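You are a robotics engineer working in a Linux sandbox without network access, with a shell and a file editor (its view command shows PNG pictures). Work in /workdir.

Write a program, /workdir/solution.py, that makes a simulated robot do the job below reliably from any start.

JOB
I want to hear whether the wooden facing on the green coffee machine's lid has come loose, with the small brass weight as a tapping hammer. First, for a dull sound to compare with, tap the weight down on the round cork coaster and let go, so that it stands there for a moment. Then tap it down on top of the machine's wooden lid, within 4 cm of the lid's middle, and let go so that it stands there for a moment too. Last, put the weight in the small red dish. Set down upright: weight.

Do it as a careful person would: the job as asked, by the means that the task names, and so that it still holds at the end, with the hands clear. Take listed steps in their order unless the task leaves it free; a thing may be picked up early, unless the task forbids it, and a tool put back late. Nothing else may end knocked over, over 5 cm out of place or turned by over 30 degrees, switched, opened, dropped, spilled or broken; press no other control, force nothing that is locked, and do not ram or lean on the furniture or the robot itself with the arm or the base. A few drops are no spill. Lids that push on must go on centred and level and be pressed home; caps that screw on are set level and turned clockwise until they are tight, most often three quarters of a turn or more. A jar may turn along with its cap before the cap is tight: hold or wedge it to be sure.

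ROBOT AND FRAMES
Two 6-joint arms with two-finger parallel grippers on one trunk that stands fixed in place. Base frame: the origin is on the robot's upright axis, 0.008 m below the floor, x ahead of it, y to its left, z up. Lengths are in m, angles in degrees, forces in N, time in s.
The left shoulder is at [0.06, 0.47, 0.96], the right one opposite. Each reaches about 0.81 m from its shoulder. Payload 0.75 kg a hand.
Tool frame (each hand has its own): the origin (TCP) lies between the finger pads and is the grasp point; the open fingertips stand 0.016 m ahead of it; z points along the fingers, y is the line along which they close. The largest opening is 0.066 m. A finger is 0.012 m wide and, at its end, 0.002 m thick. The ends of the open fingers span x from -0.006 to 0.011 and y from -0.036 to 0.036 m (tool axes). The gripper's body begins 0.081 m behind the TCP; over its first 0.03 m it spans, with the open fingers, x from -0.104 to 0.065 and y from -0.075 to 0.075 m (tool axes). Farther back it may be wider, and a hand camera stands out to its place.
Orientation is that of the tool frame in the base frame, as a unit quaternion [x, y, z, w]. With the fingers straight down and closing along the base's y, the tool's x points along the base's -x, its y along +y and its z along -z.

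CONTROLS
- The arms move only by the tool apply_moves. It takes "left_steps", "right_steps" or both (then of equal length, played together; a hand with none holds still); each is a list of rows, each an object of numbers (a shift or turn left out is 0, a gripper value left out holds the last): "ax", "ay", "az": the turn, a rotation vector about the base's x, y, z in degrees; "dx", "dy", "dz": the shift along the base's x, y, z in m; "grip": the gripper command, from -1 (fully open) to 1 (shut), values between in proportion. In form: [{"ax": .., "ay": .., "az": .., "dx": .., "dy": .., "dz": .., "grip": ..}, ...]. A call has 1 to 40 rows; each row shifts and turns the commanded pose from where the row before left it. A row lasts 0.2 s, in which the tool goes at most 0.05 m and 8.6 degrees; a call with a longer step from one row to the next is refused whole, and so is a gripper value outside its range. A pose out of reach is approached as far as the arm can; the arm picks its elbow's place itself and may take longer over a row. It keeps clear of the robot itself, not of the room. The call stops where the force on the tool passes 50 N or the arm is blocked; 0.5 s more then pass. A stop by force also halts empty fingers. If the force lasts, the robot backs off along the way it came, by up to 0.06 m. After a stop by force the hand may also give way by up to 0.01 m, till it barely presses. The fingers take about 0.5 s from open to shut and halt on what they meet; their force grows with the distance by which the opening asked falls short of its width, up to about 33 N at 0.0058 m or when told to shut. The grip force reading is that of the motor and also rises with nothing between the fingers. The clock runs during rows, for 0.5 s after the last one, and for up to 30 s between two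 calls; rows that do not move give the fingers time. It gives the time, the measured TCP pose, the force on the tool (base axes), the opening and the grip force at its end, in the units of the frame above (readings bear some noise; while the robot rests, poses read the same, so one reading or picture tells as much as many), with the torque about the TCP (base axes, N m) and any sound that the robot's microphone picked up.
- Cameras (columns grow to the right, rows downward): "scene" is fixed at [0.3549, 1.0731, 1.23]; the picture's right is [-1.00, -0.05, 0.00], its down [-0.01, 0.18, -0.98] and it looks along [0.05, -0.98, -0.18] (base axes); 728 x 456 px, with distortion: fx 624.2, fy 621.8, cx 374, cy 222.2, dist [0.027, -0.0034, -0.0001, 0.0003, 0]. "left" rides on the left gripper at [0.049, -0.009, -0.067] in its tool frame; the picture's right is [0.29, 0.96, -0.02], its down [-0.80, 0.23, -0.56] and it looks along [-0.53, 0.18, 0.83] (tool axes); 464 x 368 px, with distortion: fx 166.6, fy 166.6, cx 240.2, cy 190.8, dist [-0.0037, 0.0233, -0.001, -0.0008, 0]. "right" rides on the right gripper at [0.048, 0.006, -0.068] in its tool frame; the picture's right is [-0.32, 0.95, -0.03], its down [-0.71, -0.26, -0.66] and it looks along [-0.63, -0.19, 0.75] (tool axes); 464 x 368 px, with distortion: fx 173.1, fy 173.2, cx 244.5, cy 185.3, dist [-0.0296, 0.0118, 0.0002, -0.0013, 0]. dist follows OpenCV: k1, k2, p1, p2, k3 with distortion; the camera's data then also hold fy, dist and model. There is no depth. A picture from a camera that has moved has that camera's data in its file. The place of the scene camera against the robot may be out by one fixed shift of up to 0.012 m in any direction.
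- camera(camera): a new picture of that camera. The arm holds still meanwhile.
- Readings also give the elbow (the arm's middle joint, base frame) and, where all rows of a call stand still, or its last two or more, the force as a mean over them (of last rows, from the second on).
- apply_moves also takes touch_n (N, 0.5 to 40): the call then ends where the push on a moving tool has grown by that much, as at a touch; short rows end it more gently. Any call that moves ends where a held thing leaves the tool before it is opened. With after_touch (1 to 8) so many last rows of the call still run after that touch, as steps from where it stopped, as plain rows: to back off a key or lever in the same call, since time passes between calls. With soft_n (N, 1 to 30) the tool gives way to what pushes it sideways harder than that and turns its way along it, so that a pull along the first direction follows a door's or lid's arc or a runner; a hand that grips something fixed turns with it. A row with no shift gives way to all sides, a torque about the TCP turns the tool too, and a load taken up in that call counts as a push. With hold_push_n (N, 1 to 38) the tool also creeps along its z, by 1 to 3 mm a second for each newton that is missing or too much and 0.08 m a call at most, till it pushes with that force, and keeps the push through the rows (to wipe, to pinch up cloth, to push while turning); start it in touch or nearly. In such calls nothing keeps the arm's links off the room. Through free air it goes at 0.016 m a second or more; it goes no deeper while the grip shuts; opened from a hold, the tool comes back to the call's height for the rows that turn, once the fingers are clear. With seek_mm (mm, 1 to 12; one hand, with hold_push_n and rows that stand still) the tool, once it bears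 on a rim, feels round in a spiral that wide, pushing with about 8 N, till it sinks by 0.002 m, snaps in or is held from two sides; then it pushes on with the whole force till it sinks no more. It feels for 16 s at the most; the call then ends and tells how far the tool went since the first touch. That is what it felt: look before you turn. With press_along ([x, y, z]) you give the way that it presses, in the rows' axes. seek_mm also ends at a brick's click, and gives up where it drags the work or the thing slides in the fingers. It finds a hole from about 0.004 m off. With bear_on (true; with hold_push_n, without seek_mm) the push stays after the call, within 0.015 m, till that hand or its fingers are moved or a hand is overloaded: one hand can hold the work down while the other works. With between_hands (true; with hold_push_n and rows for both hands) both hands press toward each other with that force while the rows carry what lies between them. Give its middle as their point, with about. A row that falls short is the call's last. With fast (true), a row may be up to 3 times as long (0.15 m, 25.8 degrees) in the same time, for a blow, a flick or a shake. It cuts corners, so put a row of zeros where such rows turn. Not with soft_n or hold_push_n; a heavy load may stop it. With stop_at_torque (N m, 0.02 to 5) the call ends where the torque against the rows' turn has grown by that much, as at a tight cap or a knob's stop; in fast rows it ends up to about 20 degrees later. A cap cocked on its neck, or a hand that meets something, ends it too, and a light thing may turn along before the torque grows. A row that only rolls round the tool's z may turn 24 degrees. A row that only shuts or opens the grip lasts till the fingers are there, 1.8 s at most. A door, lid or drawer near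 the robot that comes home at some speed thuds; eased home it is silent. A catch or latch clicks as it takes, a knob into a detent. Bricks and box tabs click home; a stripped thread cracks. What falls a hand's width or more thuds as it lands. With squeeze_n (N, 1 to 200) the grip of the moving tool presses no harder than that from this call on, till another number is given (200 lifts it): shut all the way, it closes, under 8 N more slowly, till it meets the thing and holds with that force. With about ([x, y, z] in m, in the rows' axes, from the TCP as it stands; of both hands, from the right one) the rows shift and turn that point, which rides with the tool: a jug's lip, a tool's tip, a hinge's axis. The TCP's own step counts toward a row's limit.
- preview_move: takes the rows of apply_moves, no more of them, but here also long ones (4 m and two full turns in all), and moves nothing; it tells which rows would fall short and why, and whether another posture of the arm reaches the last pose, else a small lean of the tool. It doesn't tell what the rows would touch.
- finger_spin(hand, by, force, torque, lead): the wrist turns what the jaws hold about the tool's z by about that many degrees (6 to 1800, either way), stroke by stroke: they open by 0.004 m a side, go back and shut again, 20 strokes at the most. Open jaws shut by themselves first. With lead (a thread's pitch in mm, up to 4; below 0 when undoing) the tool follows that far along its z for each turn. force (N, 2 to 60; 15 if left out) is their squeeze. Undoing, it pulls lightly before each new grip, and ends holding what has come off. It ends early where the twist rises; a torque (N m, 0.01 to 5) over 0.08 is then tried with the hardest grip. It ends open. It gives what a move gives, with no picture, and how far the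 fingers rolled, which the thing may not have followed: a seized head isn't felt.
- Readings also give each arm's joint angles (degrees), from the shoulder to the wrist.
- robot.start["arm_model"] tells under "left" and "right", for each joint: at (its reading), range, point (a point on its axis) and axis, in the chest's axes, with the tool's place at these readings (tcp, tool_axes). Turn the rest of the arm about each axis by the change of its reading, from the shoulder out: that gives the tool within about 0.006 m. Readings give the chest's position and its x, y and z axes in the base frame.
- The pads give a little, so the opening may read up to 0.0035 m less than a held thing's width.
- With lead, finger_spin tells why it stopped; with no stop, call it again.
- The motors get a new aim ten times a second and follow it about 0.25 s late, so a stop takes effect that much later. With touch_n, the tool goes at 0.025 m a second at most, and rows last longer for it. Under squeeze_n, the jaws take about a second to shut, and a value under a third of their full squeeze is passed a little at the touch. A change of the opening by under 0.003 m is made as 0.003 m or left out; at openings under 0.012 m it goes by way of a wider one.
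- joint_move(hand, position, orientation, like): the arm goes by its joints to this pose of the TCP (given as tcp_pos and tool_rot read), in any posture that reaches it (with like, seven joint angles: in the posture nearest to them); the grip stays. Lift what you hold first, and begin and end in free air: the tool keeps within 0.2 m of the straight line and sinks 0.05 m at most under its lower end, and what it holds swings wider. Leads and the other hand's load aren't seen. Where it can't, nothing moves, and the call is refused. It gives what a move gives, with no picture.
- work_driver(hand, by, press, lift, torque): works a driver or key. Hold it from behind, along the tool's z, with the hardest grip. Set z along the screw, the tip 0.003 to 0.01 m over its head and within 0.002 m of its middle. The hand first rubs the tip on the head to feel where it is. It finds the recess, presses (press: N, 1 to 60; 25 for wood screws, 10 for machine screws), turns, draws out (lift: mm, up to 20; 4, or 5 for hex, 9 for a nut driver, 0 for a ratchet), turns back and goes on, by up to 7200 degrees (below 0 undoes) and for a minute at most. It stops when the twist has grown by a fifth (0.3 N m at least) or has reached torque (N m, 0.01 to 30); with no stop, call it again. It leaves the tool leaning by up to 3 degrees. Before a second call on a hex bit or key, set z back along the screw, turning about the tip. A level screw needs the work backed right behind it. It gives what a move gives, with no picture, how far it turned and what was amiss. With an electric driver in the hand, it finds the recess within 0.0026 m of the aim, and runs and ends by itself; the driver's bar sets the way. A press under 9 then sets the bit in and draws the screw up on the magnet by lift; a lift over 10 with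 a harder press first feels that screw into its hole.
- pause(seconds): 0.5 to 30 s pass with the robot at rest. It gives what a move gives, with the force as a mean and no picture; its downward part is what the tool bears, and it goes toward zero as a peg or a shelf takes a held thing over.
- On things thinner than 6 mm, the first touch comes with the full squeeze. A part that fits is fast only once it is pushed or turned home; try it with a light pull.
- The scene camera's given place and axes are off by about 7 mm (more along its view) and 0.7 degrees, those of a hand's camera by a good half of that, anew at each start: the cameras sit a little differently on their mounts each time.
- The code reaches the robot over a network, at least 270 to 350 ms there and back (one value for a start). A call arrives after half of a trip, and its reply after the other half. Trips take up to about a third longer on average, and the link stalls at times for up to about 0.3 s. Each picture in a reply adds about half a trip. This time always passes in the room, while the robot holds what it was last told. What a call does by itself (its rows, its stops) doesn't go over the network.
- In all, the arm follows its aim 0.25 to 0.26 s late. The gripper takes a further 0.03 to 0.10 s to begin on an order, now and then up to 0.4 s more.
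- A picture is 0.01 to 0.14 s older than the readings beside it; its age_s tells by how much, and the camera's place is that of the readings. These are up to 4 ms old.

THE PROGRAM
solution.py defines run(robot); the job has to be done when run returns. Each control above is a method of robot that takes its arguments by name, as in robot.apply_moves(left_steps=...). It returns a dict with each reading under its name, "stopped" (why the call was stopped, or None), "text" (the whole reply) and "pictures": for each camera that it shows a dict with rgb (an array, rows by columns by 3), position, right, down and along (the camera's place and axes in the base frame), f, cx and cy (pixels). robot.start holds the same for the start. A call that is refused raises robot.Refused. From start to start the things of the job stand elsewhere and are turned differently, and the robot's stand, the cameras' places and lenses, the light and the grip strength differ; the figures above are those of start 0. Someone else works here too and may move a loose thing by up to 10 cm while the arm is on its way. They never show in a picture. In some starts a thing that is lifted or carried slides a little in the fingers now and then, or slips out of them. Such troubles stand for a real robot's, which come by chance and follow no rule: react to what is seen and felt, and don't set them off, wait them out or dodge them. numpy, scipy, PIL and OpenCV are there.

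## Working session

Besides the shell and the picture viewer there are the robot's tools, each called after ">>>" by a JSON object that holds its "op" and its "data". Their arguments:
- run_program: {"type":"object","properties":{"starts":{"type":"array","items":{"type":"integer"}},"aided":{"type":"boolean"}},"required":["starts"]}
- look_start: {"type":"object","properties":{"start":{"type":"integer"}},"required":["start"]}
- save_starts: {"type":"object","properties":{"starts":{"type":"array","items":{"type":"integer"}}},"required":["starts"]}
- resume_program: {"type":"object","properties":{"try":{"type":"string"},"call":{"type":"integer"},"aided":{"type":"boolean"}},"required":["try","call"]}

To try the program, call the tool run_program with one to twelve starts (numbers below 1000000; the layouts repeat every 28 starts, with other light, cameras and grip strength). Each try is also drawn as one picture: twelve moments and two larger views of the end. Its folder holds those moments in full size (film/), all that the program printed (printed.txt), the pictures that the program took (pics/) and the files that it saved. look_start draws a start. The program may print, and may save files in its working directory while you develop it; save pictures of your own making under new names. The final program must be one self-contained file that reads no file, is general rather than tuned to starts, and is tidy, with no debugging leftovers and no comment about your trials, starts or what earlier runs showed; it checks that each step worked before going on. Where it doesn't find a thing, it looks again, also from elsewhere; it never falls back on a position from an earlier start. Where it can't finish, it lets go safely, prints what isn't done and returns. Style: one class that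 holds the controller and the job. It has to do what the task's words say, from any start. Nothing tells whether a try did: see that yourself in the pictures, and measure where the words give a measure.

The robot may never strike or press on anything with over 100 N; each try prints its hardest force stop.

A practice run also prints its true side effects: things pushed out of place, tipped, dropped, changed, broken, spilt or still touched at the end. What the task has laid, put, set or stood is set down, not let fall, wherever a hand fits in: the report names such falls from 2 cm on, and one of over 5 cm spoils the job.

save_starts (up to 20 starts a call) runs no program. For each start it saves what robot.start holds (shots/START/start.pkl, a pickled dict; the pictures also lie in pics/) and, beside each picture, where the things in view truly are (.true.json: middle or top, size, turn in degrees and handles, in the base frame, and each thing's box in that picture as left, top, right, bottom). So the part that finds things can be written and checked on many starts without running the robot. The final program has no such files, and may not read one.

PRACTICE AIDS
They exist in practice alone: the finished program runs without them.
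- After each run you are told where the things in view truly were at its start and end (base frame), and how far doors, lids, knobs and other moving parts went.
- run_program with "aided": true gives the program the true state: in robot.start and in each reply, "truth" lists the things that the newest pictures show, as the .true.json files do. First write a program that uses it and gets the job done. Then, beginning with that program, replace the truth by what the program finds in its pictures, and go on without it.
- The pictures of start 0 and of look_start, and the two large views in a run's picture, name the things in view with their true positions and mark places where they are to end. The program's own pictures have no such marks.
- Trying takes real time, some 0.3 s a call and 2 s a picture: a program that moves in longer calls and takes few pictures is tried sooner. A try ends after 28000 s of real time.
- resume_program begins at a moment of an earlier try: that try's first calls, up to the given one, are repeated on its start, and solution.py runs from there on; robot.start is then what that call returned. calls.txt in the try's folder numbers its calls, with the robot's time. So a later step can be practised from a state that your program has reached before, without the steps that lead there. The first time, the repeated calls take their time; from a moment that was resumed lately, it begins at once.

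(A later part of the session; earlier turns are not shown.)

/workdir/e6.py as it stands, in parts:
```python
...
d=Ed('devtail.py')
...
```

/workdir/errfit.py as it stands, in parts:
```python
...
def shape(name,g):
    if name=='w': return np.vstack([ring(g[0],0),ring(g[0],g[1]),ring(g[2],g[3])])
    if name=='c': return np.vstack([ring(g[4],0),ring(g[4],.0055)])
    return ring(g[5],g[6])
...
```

View /workdir/tmp/a.png

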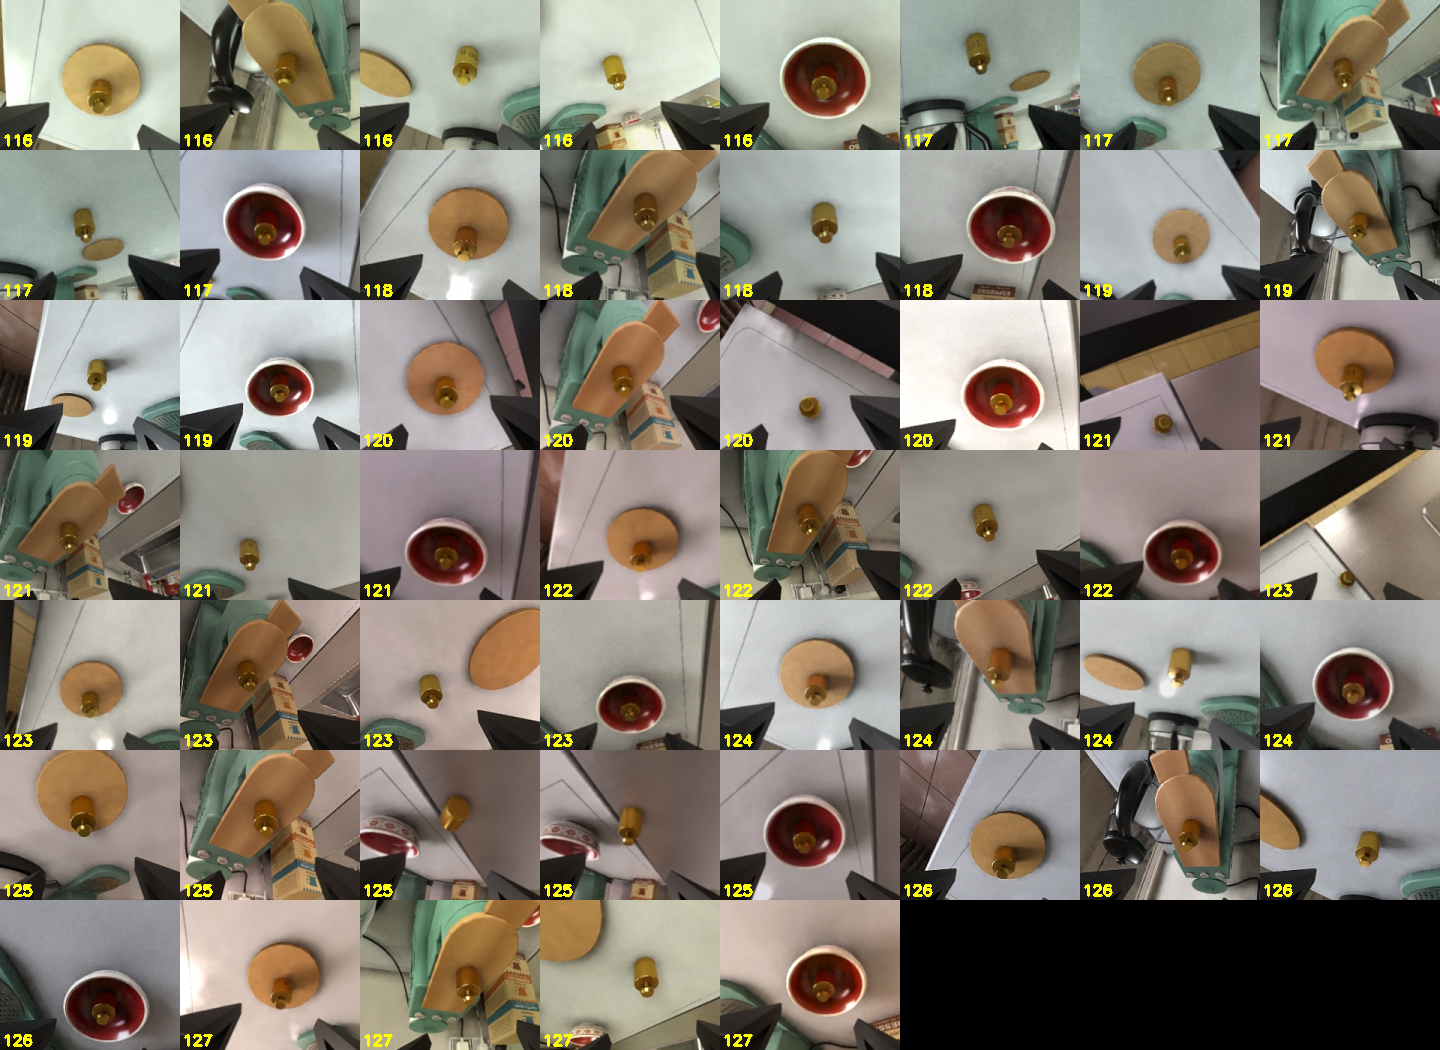

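View /workdir/tmp/b.png

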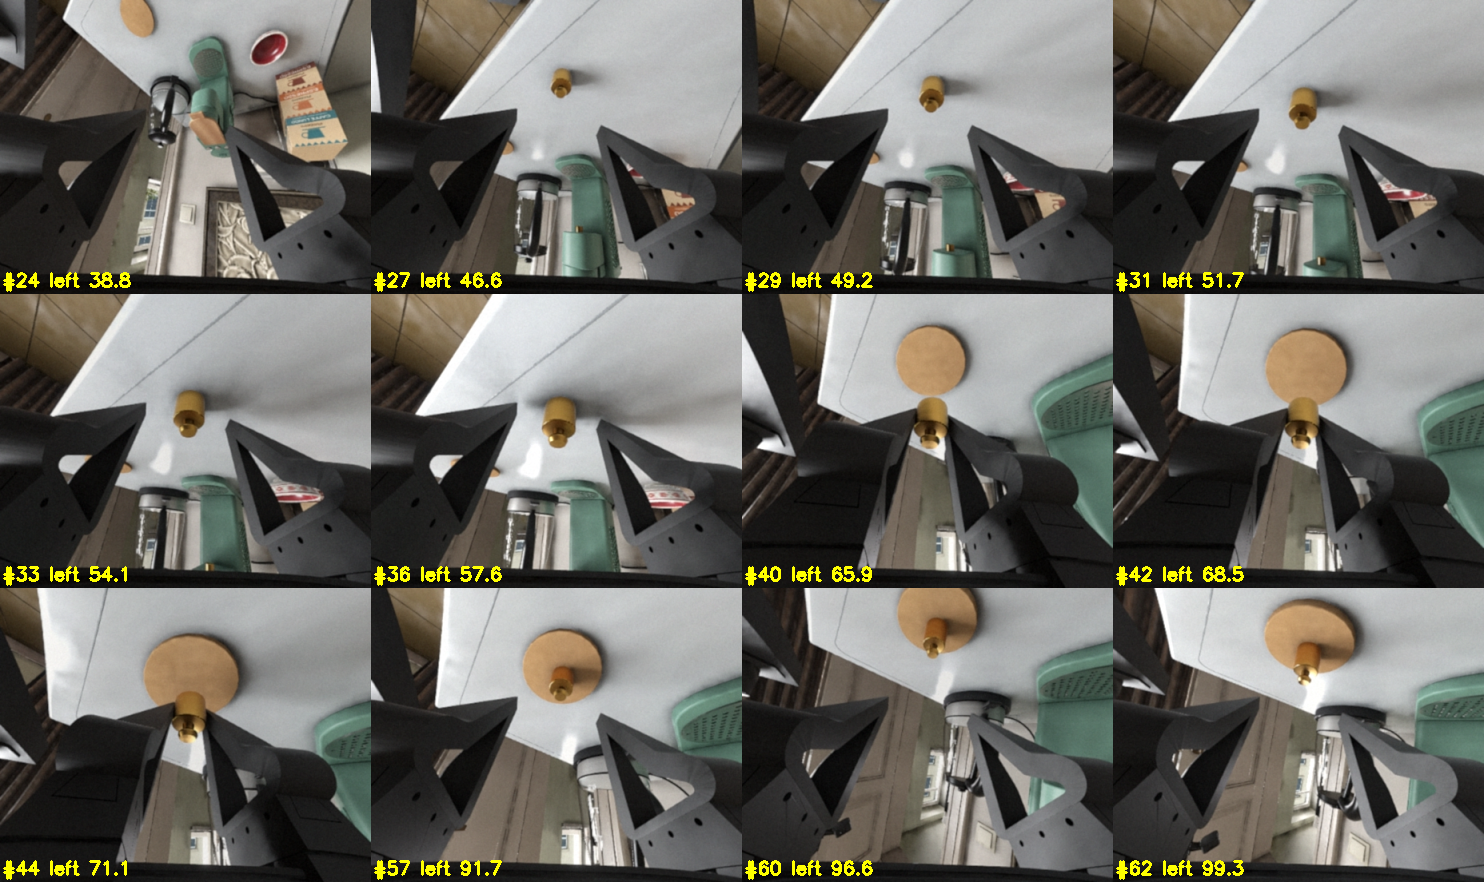

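```bash
cd /workdir && md5sum solution.py && wc -l solution.py && ls && ls -d */*022* 2>/dev/null | head -30
```

```text
cff95a368daafe4bca72c56eea2a1b45  solution.py
1090 solution.py
brief.py
build.py
camerr.py
devtail.py
e1.py
e2.py
e3.py
e4.py
e5.py
e6.py
e7.py
ed.py
errfit.py
exp_base.py
fing.py
kin.py
laytail.py
lg.py
lidshape.py
logs.py
mont.py
pics
place.py
proof.py
reach.py
rp.py
runs
seg.py
shots
show.py
slips.py
solution.py
solution_run018.py
solution_run020.py
src.py
src_v1.py
src_v2.py
src_v3.py
src_v4.py
src_v5.py
src_v6.py
src_v7.py
src_v8.py
src_v9.py
start0
strip.py
t1.py
t10.py
t11.py
t12.py
t13.py
t14.py
t15.py
t16.py
t17.py
t18.py
t19.py
t2.py
t20.py
t3.py
t4.py
t5.py
t6.py
t7.py
t8.py
t9.py
tab.py
tmp
vis0.py
runs/022_start116
runs/022_start117
runs/022_start118
runs/022_start119
runs/022_start120
runs/022_start121
runs/022_start122
runs/022_start123
runs/022_start124
runs/022_start125
runs/022_start126
runs/022_start127
```

```bash
cd /workdir/runs/022_start124 && ls . film pics | head -150 && cat printed.txt | tail -30
```

```text
.:
calls.txt
film
film.png
pics
printed.txt
solution.py

film:
00_0s.png
01_21s.png
02_38s.png
03_57s.png
04_74s.png
05_94s.png
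06_116s.png
07_139s.png
08_164s.png
09_194s.png
10_229s.png
11_264s.png

pics:
000_left.json
000_left.png
000_right.json
000_right.png
000_scene.json
000_scene.png
005_right.json
005_right.png
007_right.json
007_right.png
013_right.json
013_right.png
021_left.json
021_left.png
023_left.json
023_left.png
030_left.json
030_left.png
034_left.json
034_left.png
036_left.json
036_left.png
039_left.json
039_left.png
041_left.json
041_left.png
045_left.json
045_left.png
050_left.json
050_left.png
053_left.json
053_left.png
055_left.json
055_left.png
071_left.json
071_left.png
075_left.json
075_left.png
078_left.json
078_left.png
080_left.json
080_left.png
082_left.json
082_left.png
086_left.json
086_left.png
093_left.json
093_left.png
095_left.json
095_left.png
098_left.json
098_left.png
111_left.json
111_left.png
113_left.json
113_left.png
116_left.json
116_left.png
118_left.json
118_left.png
120_left.json
120_left.png
125_left.json
125_left.png
131_left.json
131_left.png
134_left.json
134_left.png
136_left.json
136_left.png
153_left.json
153_left.png
156_left.json
156_left.png
158_left.json
158_left.png
160_left.json
160_left.png
162_left.json
162_left.png
166_left.json
166_left.png
173_left.json
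173_left.png
175_left.json
175_left.png
177_left.json
177_left.png
193_left.json
193_left.png
Set down and let go: coaster.
Set down and let go: lid.
Set down and let go: dish.
```

```bash
cd /workdir && sed -n 1,60p solution.py && grep -n "open(\|pickle\|truth\|imwrite\|\.save(" solution.py
```

```text
"""Tap the brass weight on the coaster and on the coffee machine's lid, then put it in the dish.

The readings of the arms and cameras are some degrees off, so one Kalman filter estimates their
errors together with the places of the things, from outlines in the pictures.  The lid can only be
reached with a leaning hand and the dish only with a steep one; where no single grip serves both
ends of a move, the weight is stood on the bare counter and taken anew.
"""
from collections import namedtuple
from itertools import cycle
from types import SimpleNamespace

import cv2
import numpy as np
from scipy.ndimage import map_coordinates
from scipy.spatial.transform import Rotation

DEG = np.pi / 180
UP = np.array([0.0, 0.0, 1.0])
HANDS = ("left", "right")
THINGS = ("coaster", "dish", "lid", "weight")


def turn(vector):
    return Rotation.from_rotvec(vector).as_matrix()


def turn_between(first, second):
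    return Rotation.from_matrix(second @ first.T).as_rotvec()


def wrap(angle):
    return (angle + np.pi) % (2 * np.pi) - np.pi


def unit(vectors):
    return vectors / (np.linalg.norm(vectors, axis=-1, keepdims=True) + 1e-12)


def grid(*axes):
    return np.stack(np.meshgrid(*axes, indexing="ij"), -1).reshape(-1, len(axes)).astype(float)


def rings(radius, *heights, count=32):
    angle, z = grid(np.arange(count) * 2 * np.pi / count, heights).T
    return np.c_[radius * np.cos(angle), radius * np.sin(angle), z]


def ramp(value, low, high):
    return np.clip((value - low) / (high - low), 0, 1)


def sample(image, pixels, outside=0.0):
    """The image's values at pixels given as (column, row)."""
    if image.ndim == 3:
        return np.stack([sample(image[..., c], pixels, outside) for c in range(3)], -1)
    return map_coordinates(image, [pixels[..., 1], pixels[..., 0]], order=1, cval=outside)


def tints(colour):
    """Log ratios red/green and green/blue of white-balanced colours; shade leaves them alone."""
```

```bash
cd /workdir/runs/022_start124 && python3 -c "
import cv2, numpy as np, glob
fs=sorted(glob.glob('film/*.png'))
fs=[fs[i] for i in (0,2,3,4,5,11)]
ims=[]
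for f in fs:
    im=cv2.imread(f); im=cv2.resize(im,(640,int(640*im.shape[0]/im.shape[1])))
    cv2.putText(im,f,(8,im.shape[0]-10),0,0.7,(0,255,255),2); ims.append(im)
cv2.imwrite('/workdir/tmp/c.png',np.vstack([np.hstack(ims[:3]),np.hstack(ims[3:])]))
"
```

```text
(no output)
```

View /workdir/tmp/c.png

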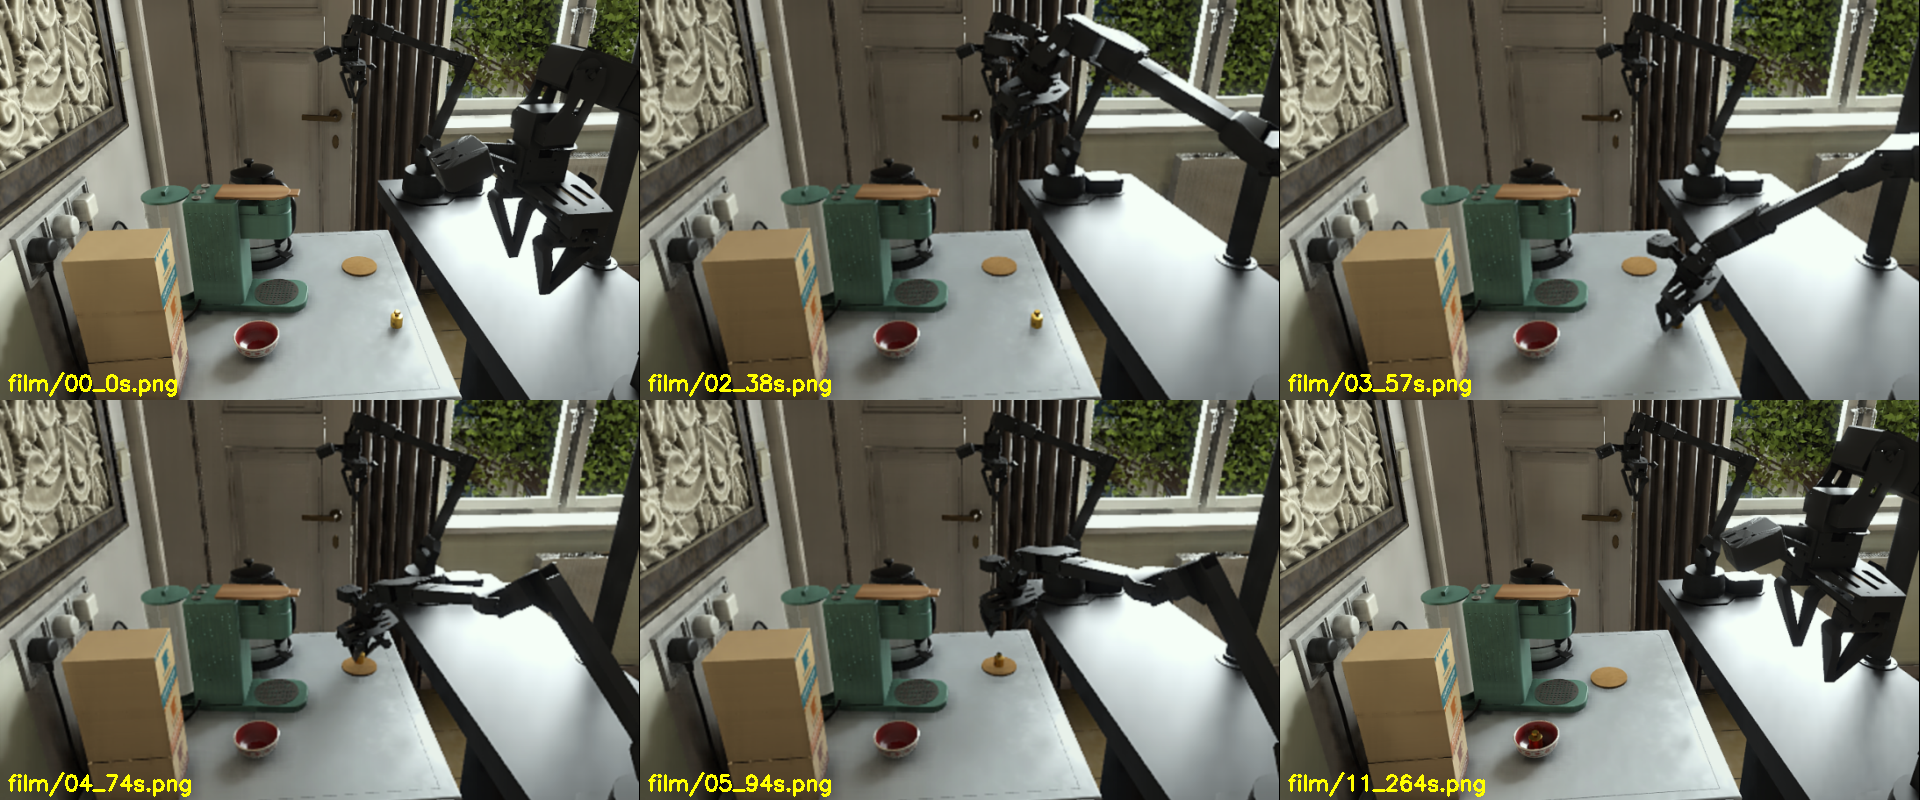

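```bash
cd /workdir/runs/022_start124 && python3 -c "
import cv2, numpy as np, glob
fs=sorted(glob.glob('film/*.png'))
fs=[fs[i] for i in (5,6,7,8,9,10)]
ims=[]
for f in fs:
    im=cv2.imread(f); im=cv2.resize(im,(640,int(640*im.shape[0]/im.shape[1])))
    cv2.putText(im,f,(8,im.shape[0]-10),0,0.7,(0,255,255),2); ims.append(im)
cv2.imwrite('/workdir/tmp/c.png',np.vstack([np.hstack(ims[:3]),np.hstack(ims[3:])]))
fs=[f for f in sorted(glob.glob('pics/*_left.png')) if 75<=int(f[5:8])<=175]
ims=[]
for f in fs:
    im=cv2.resize(cv2.imread(f),(310,246)); cv2.putText(im,f[5:8],(8,236),0,0.7,(0,255,255),2); ims.append(im)
while len(ims)%6: ims.append(np.zeros_like(ims[0]))
cv2.imwrite('/workdir/tmp/d.png',np.vstack([np.hstack(ims[i:i+6]) for i in range(0,len(ims),6)]))
"
```

```text
(no output)
```

View /workdir/tmp/c.png

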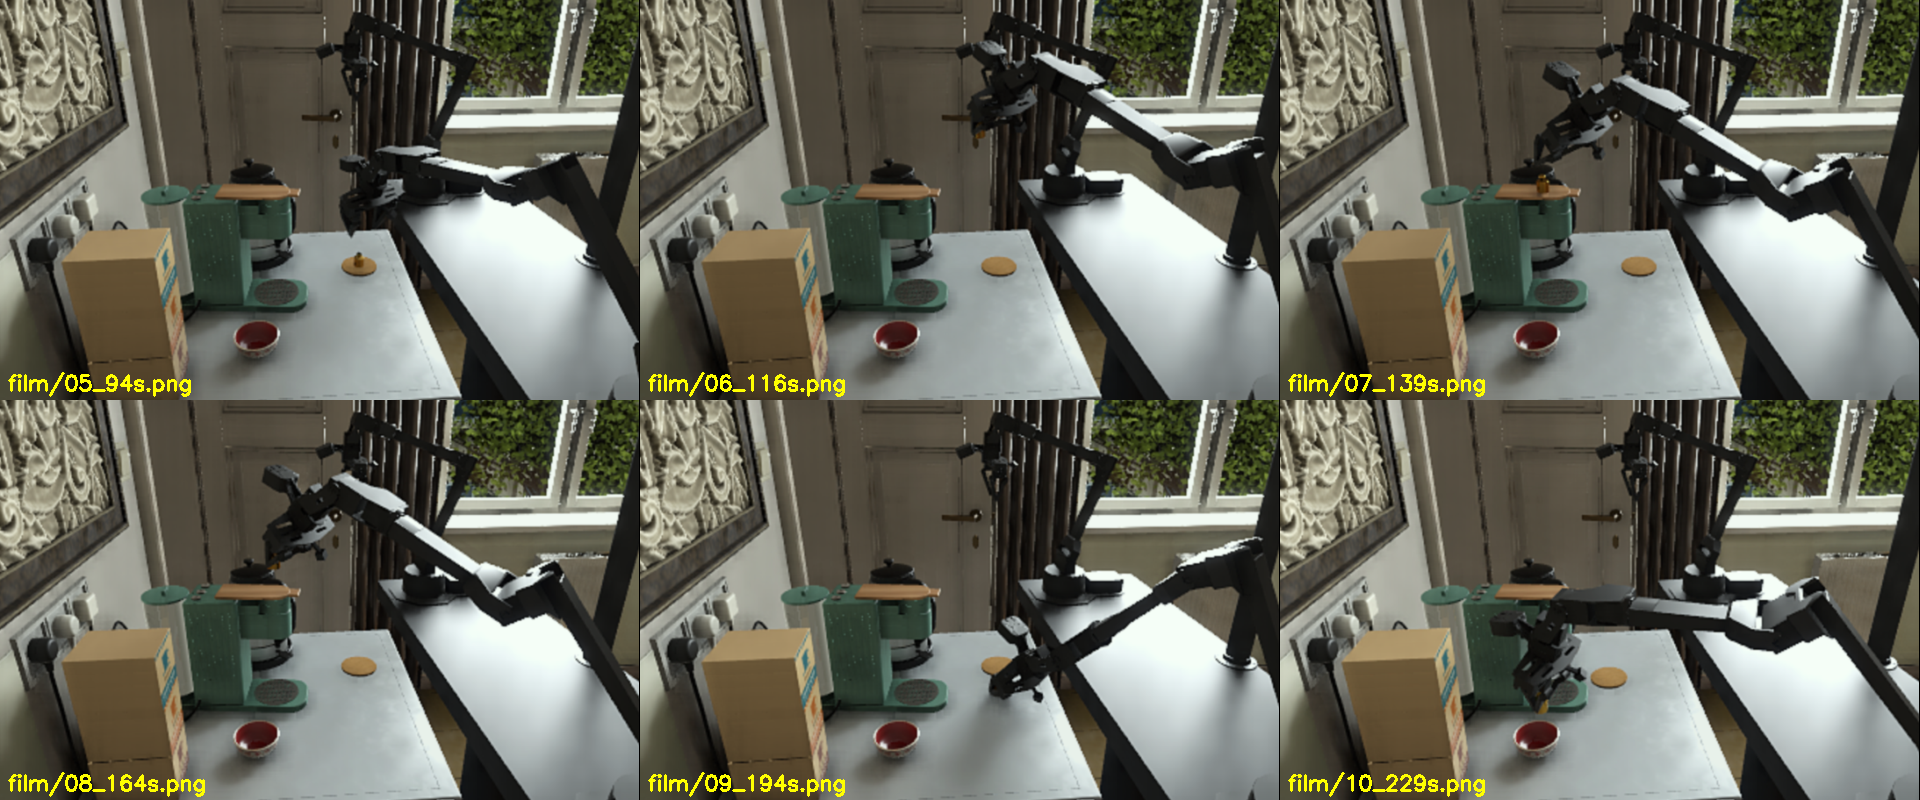

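View /workdir/tmp/d.png

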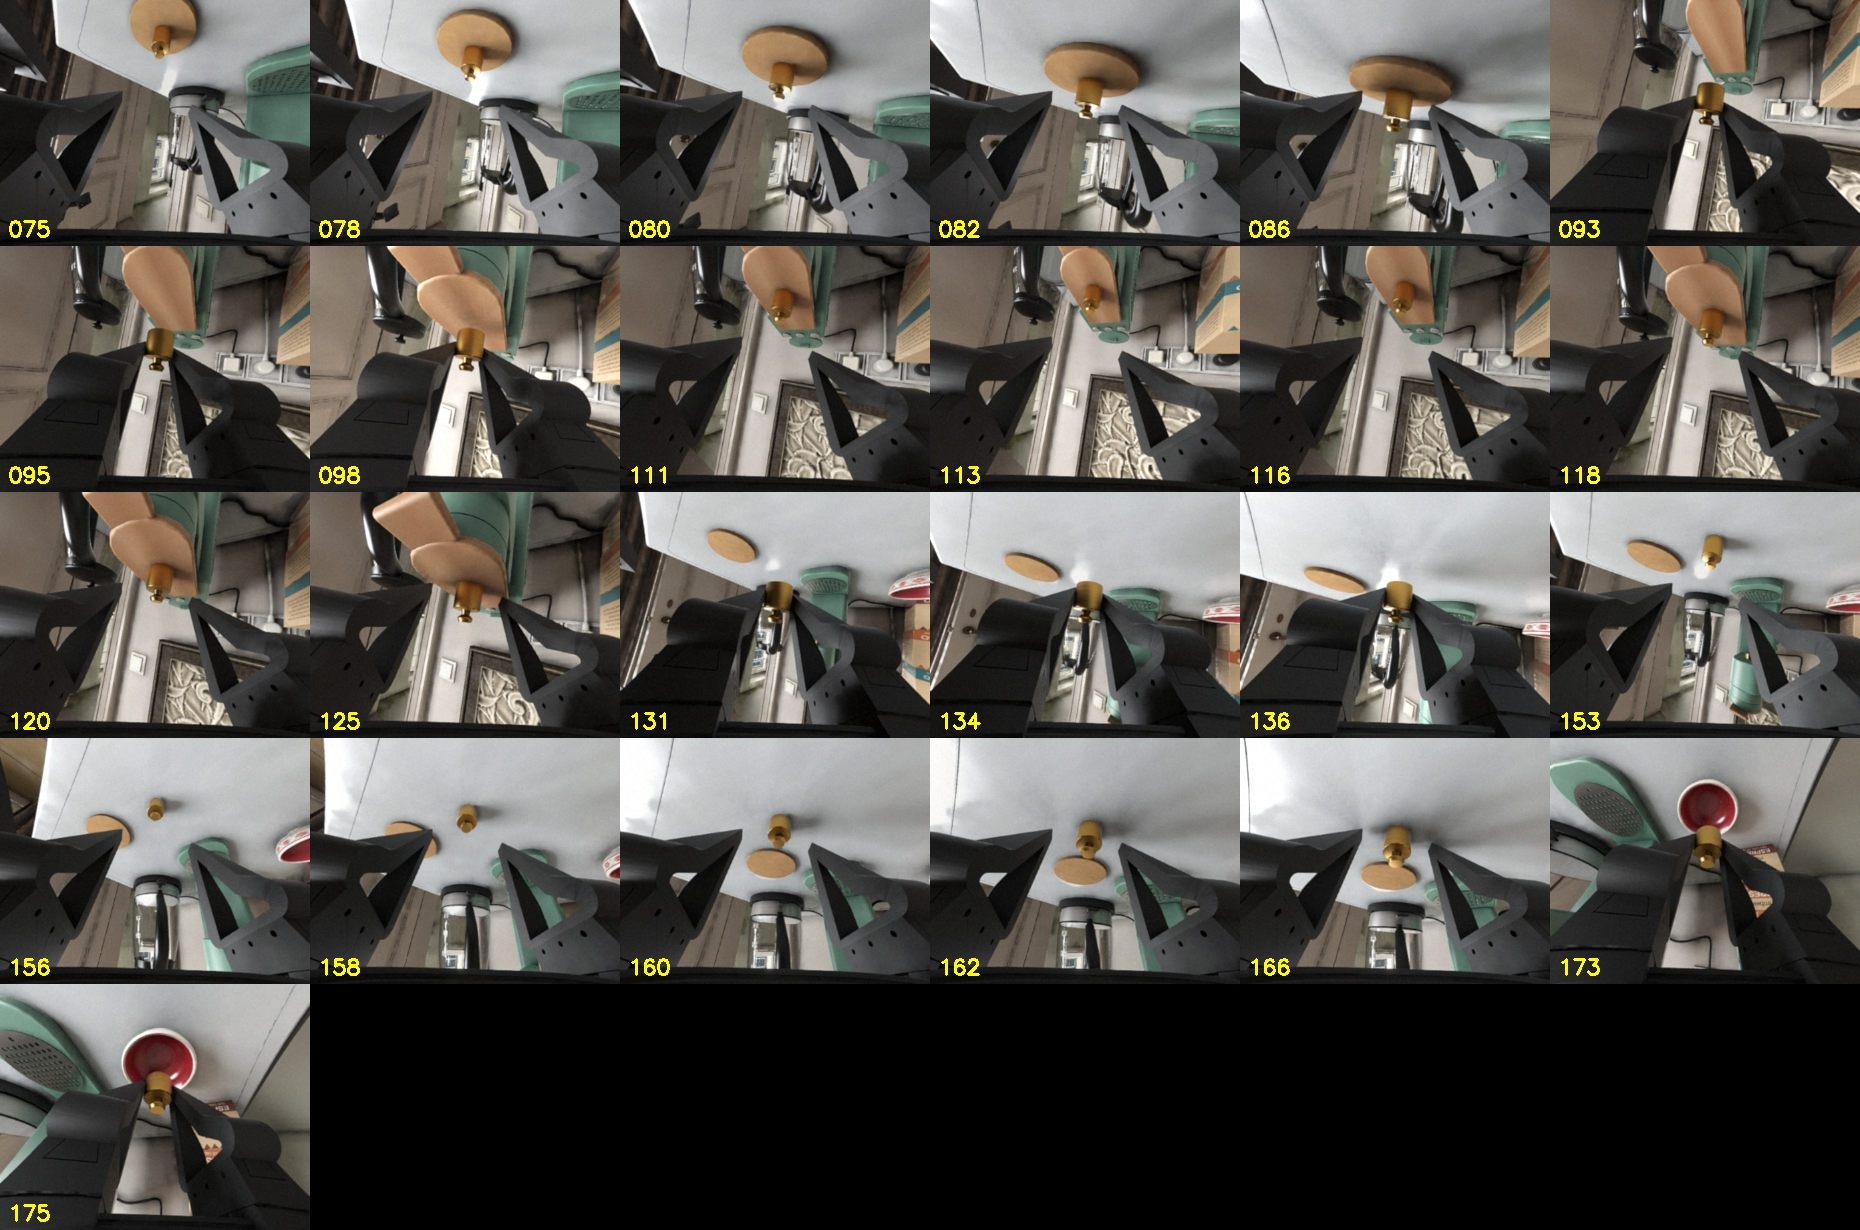

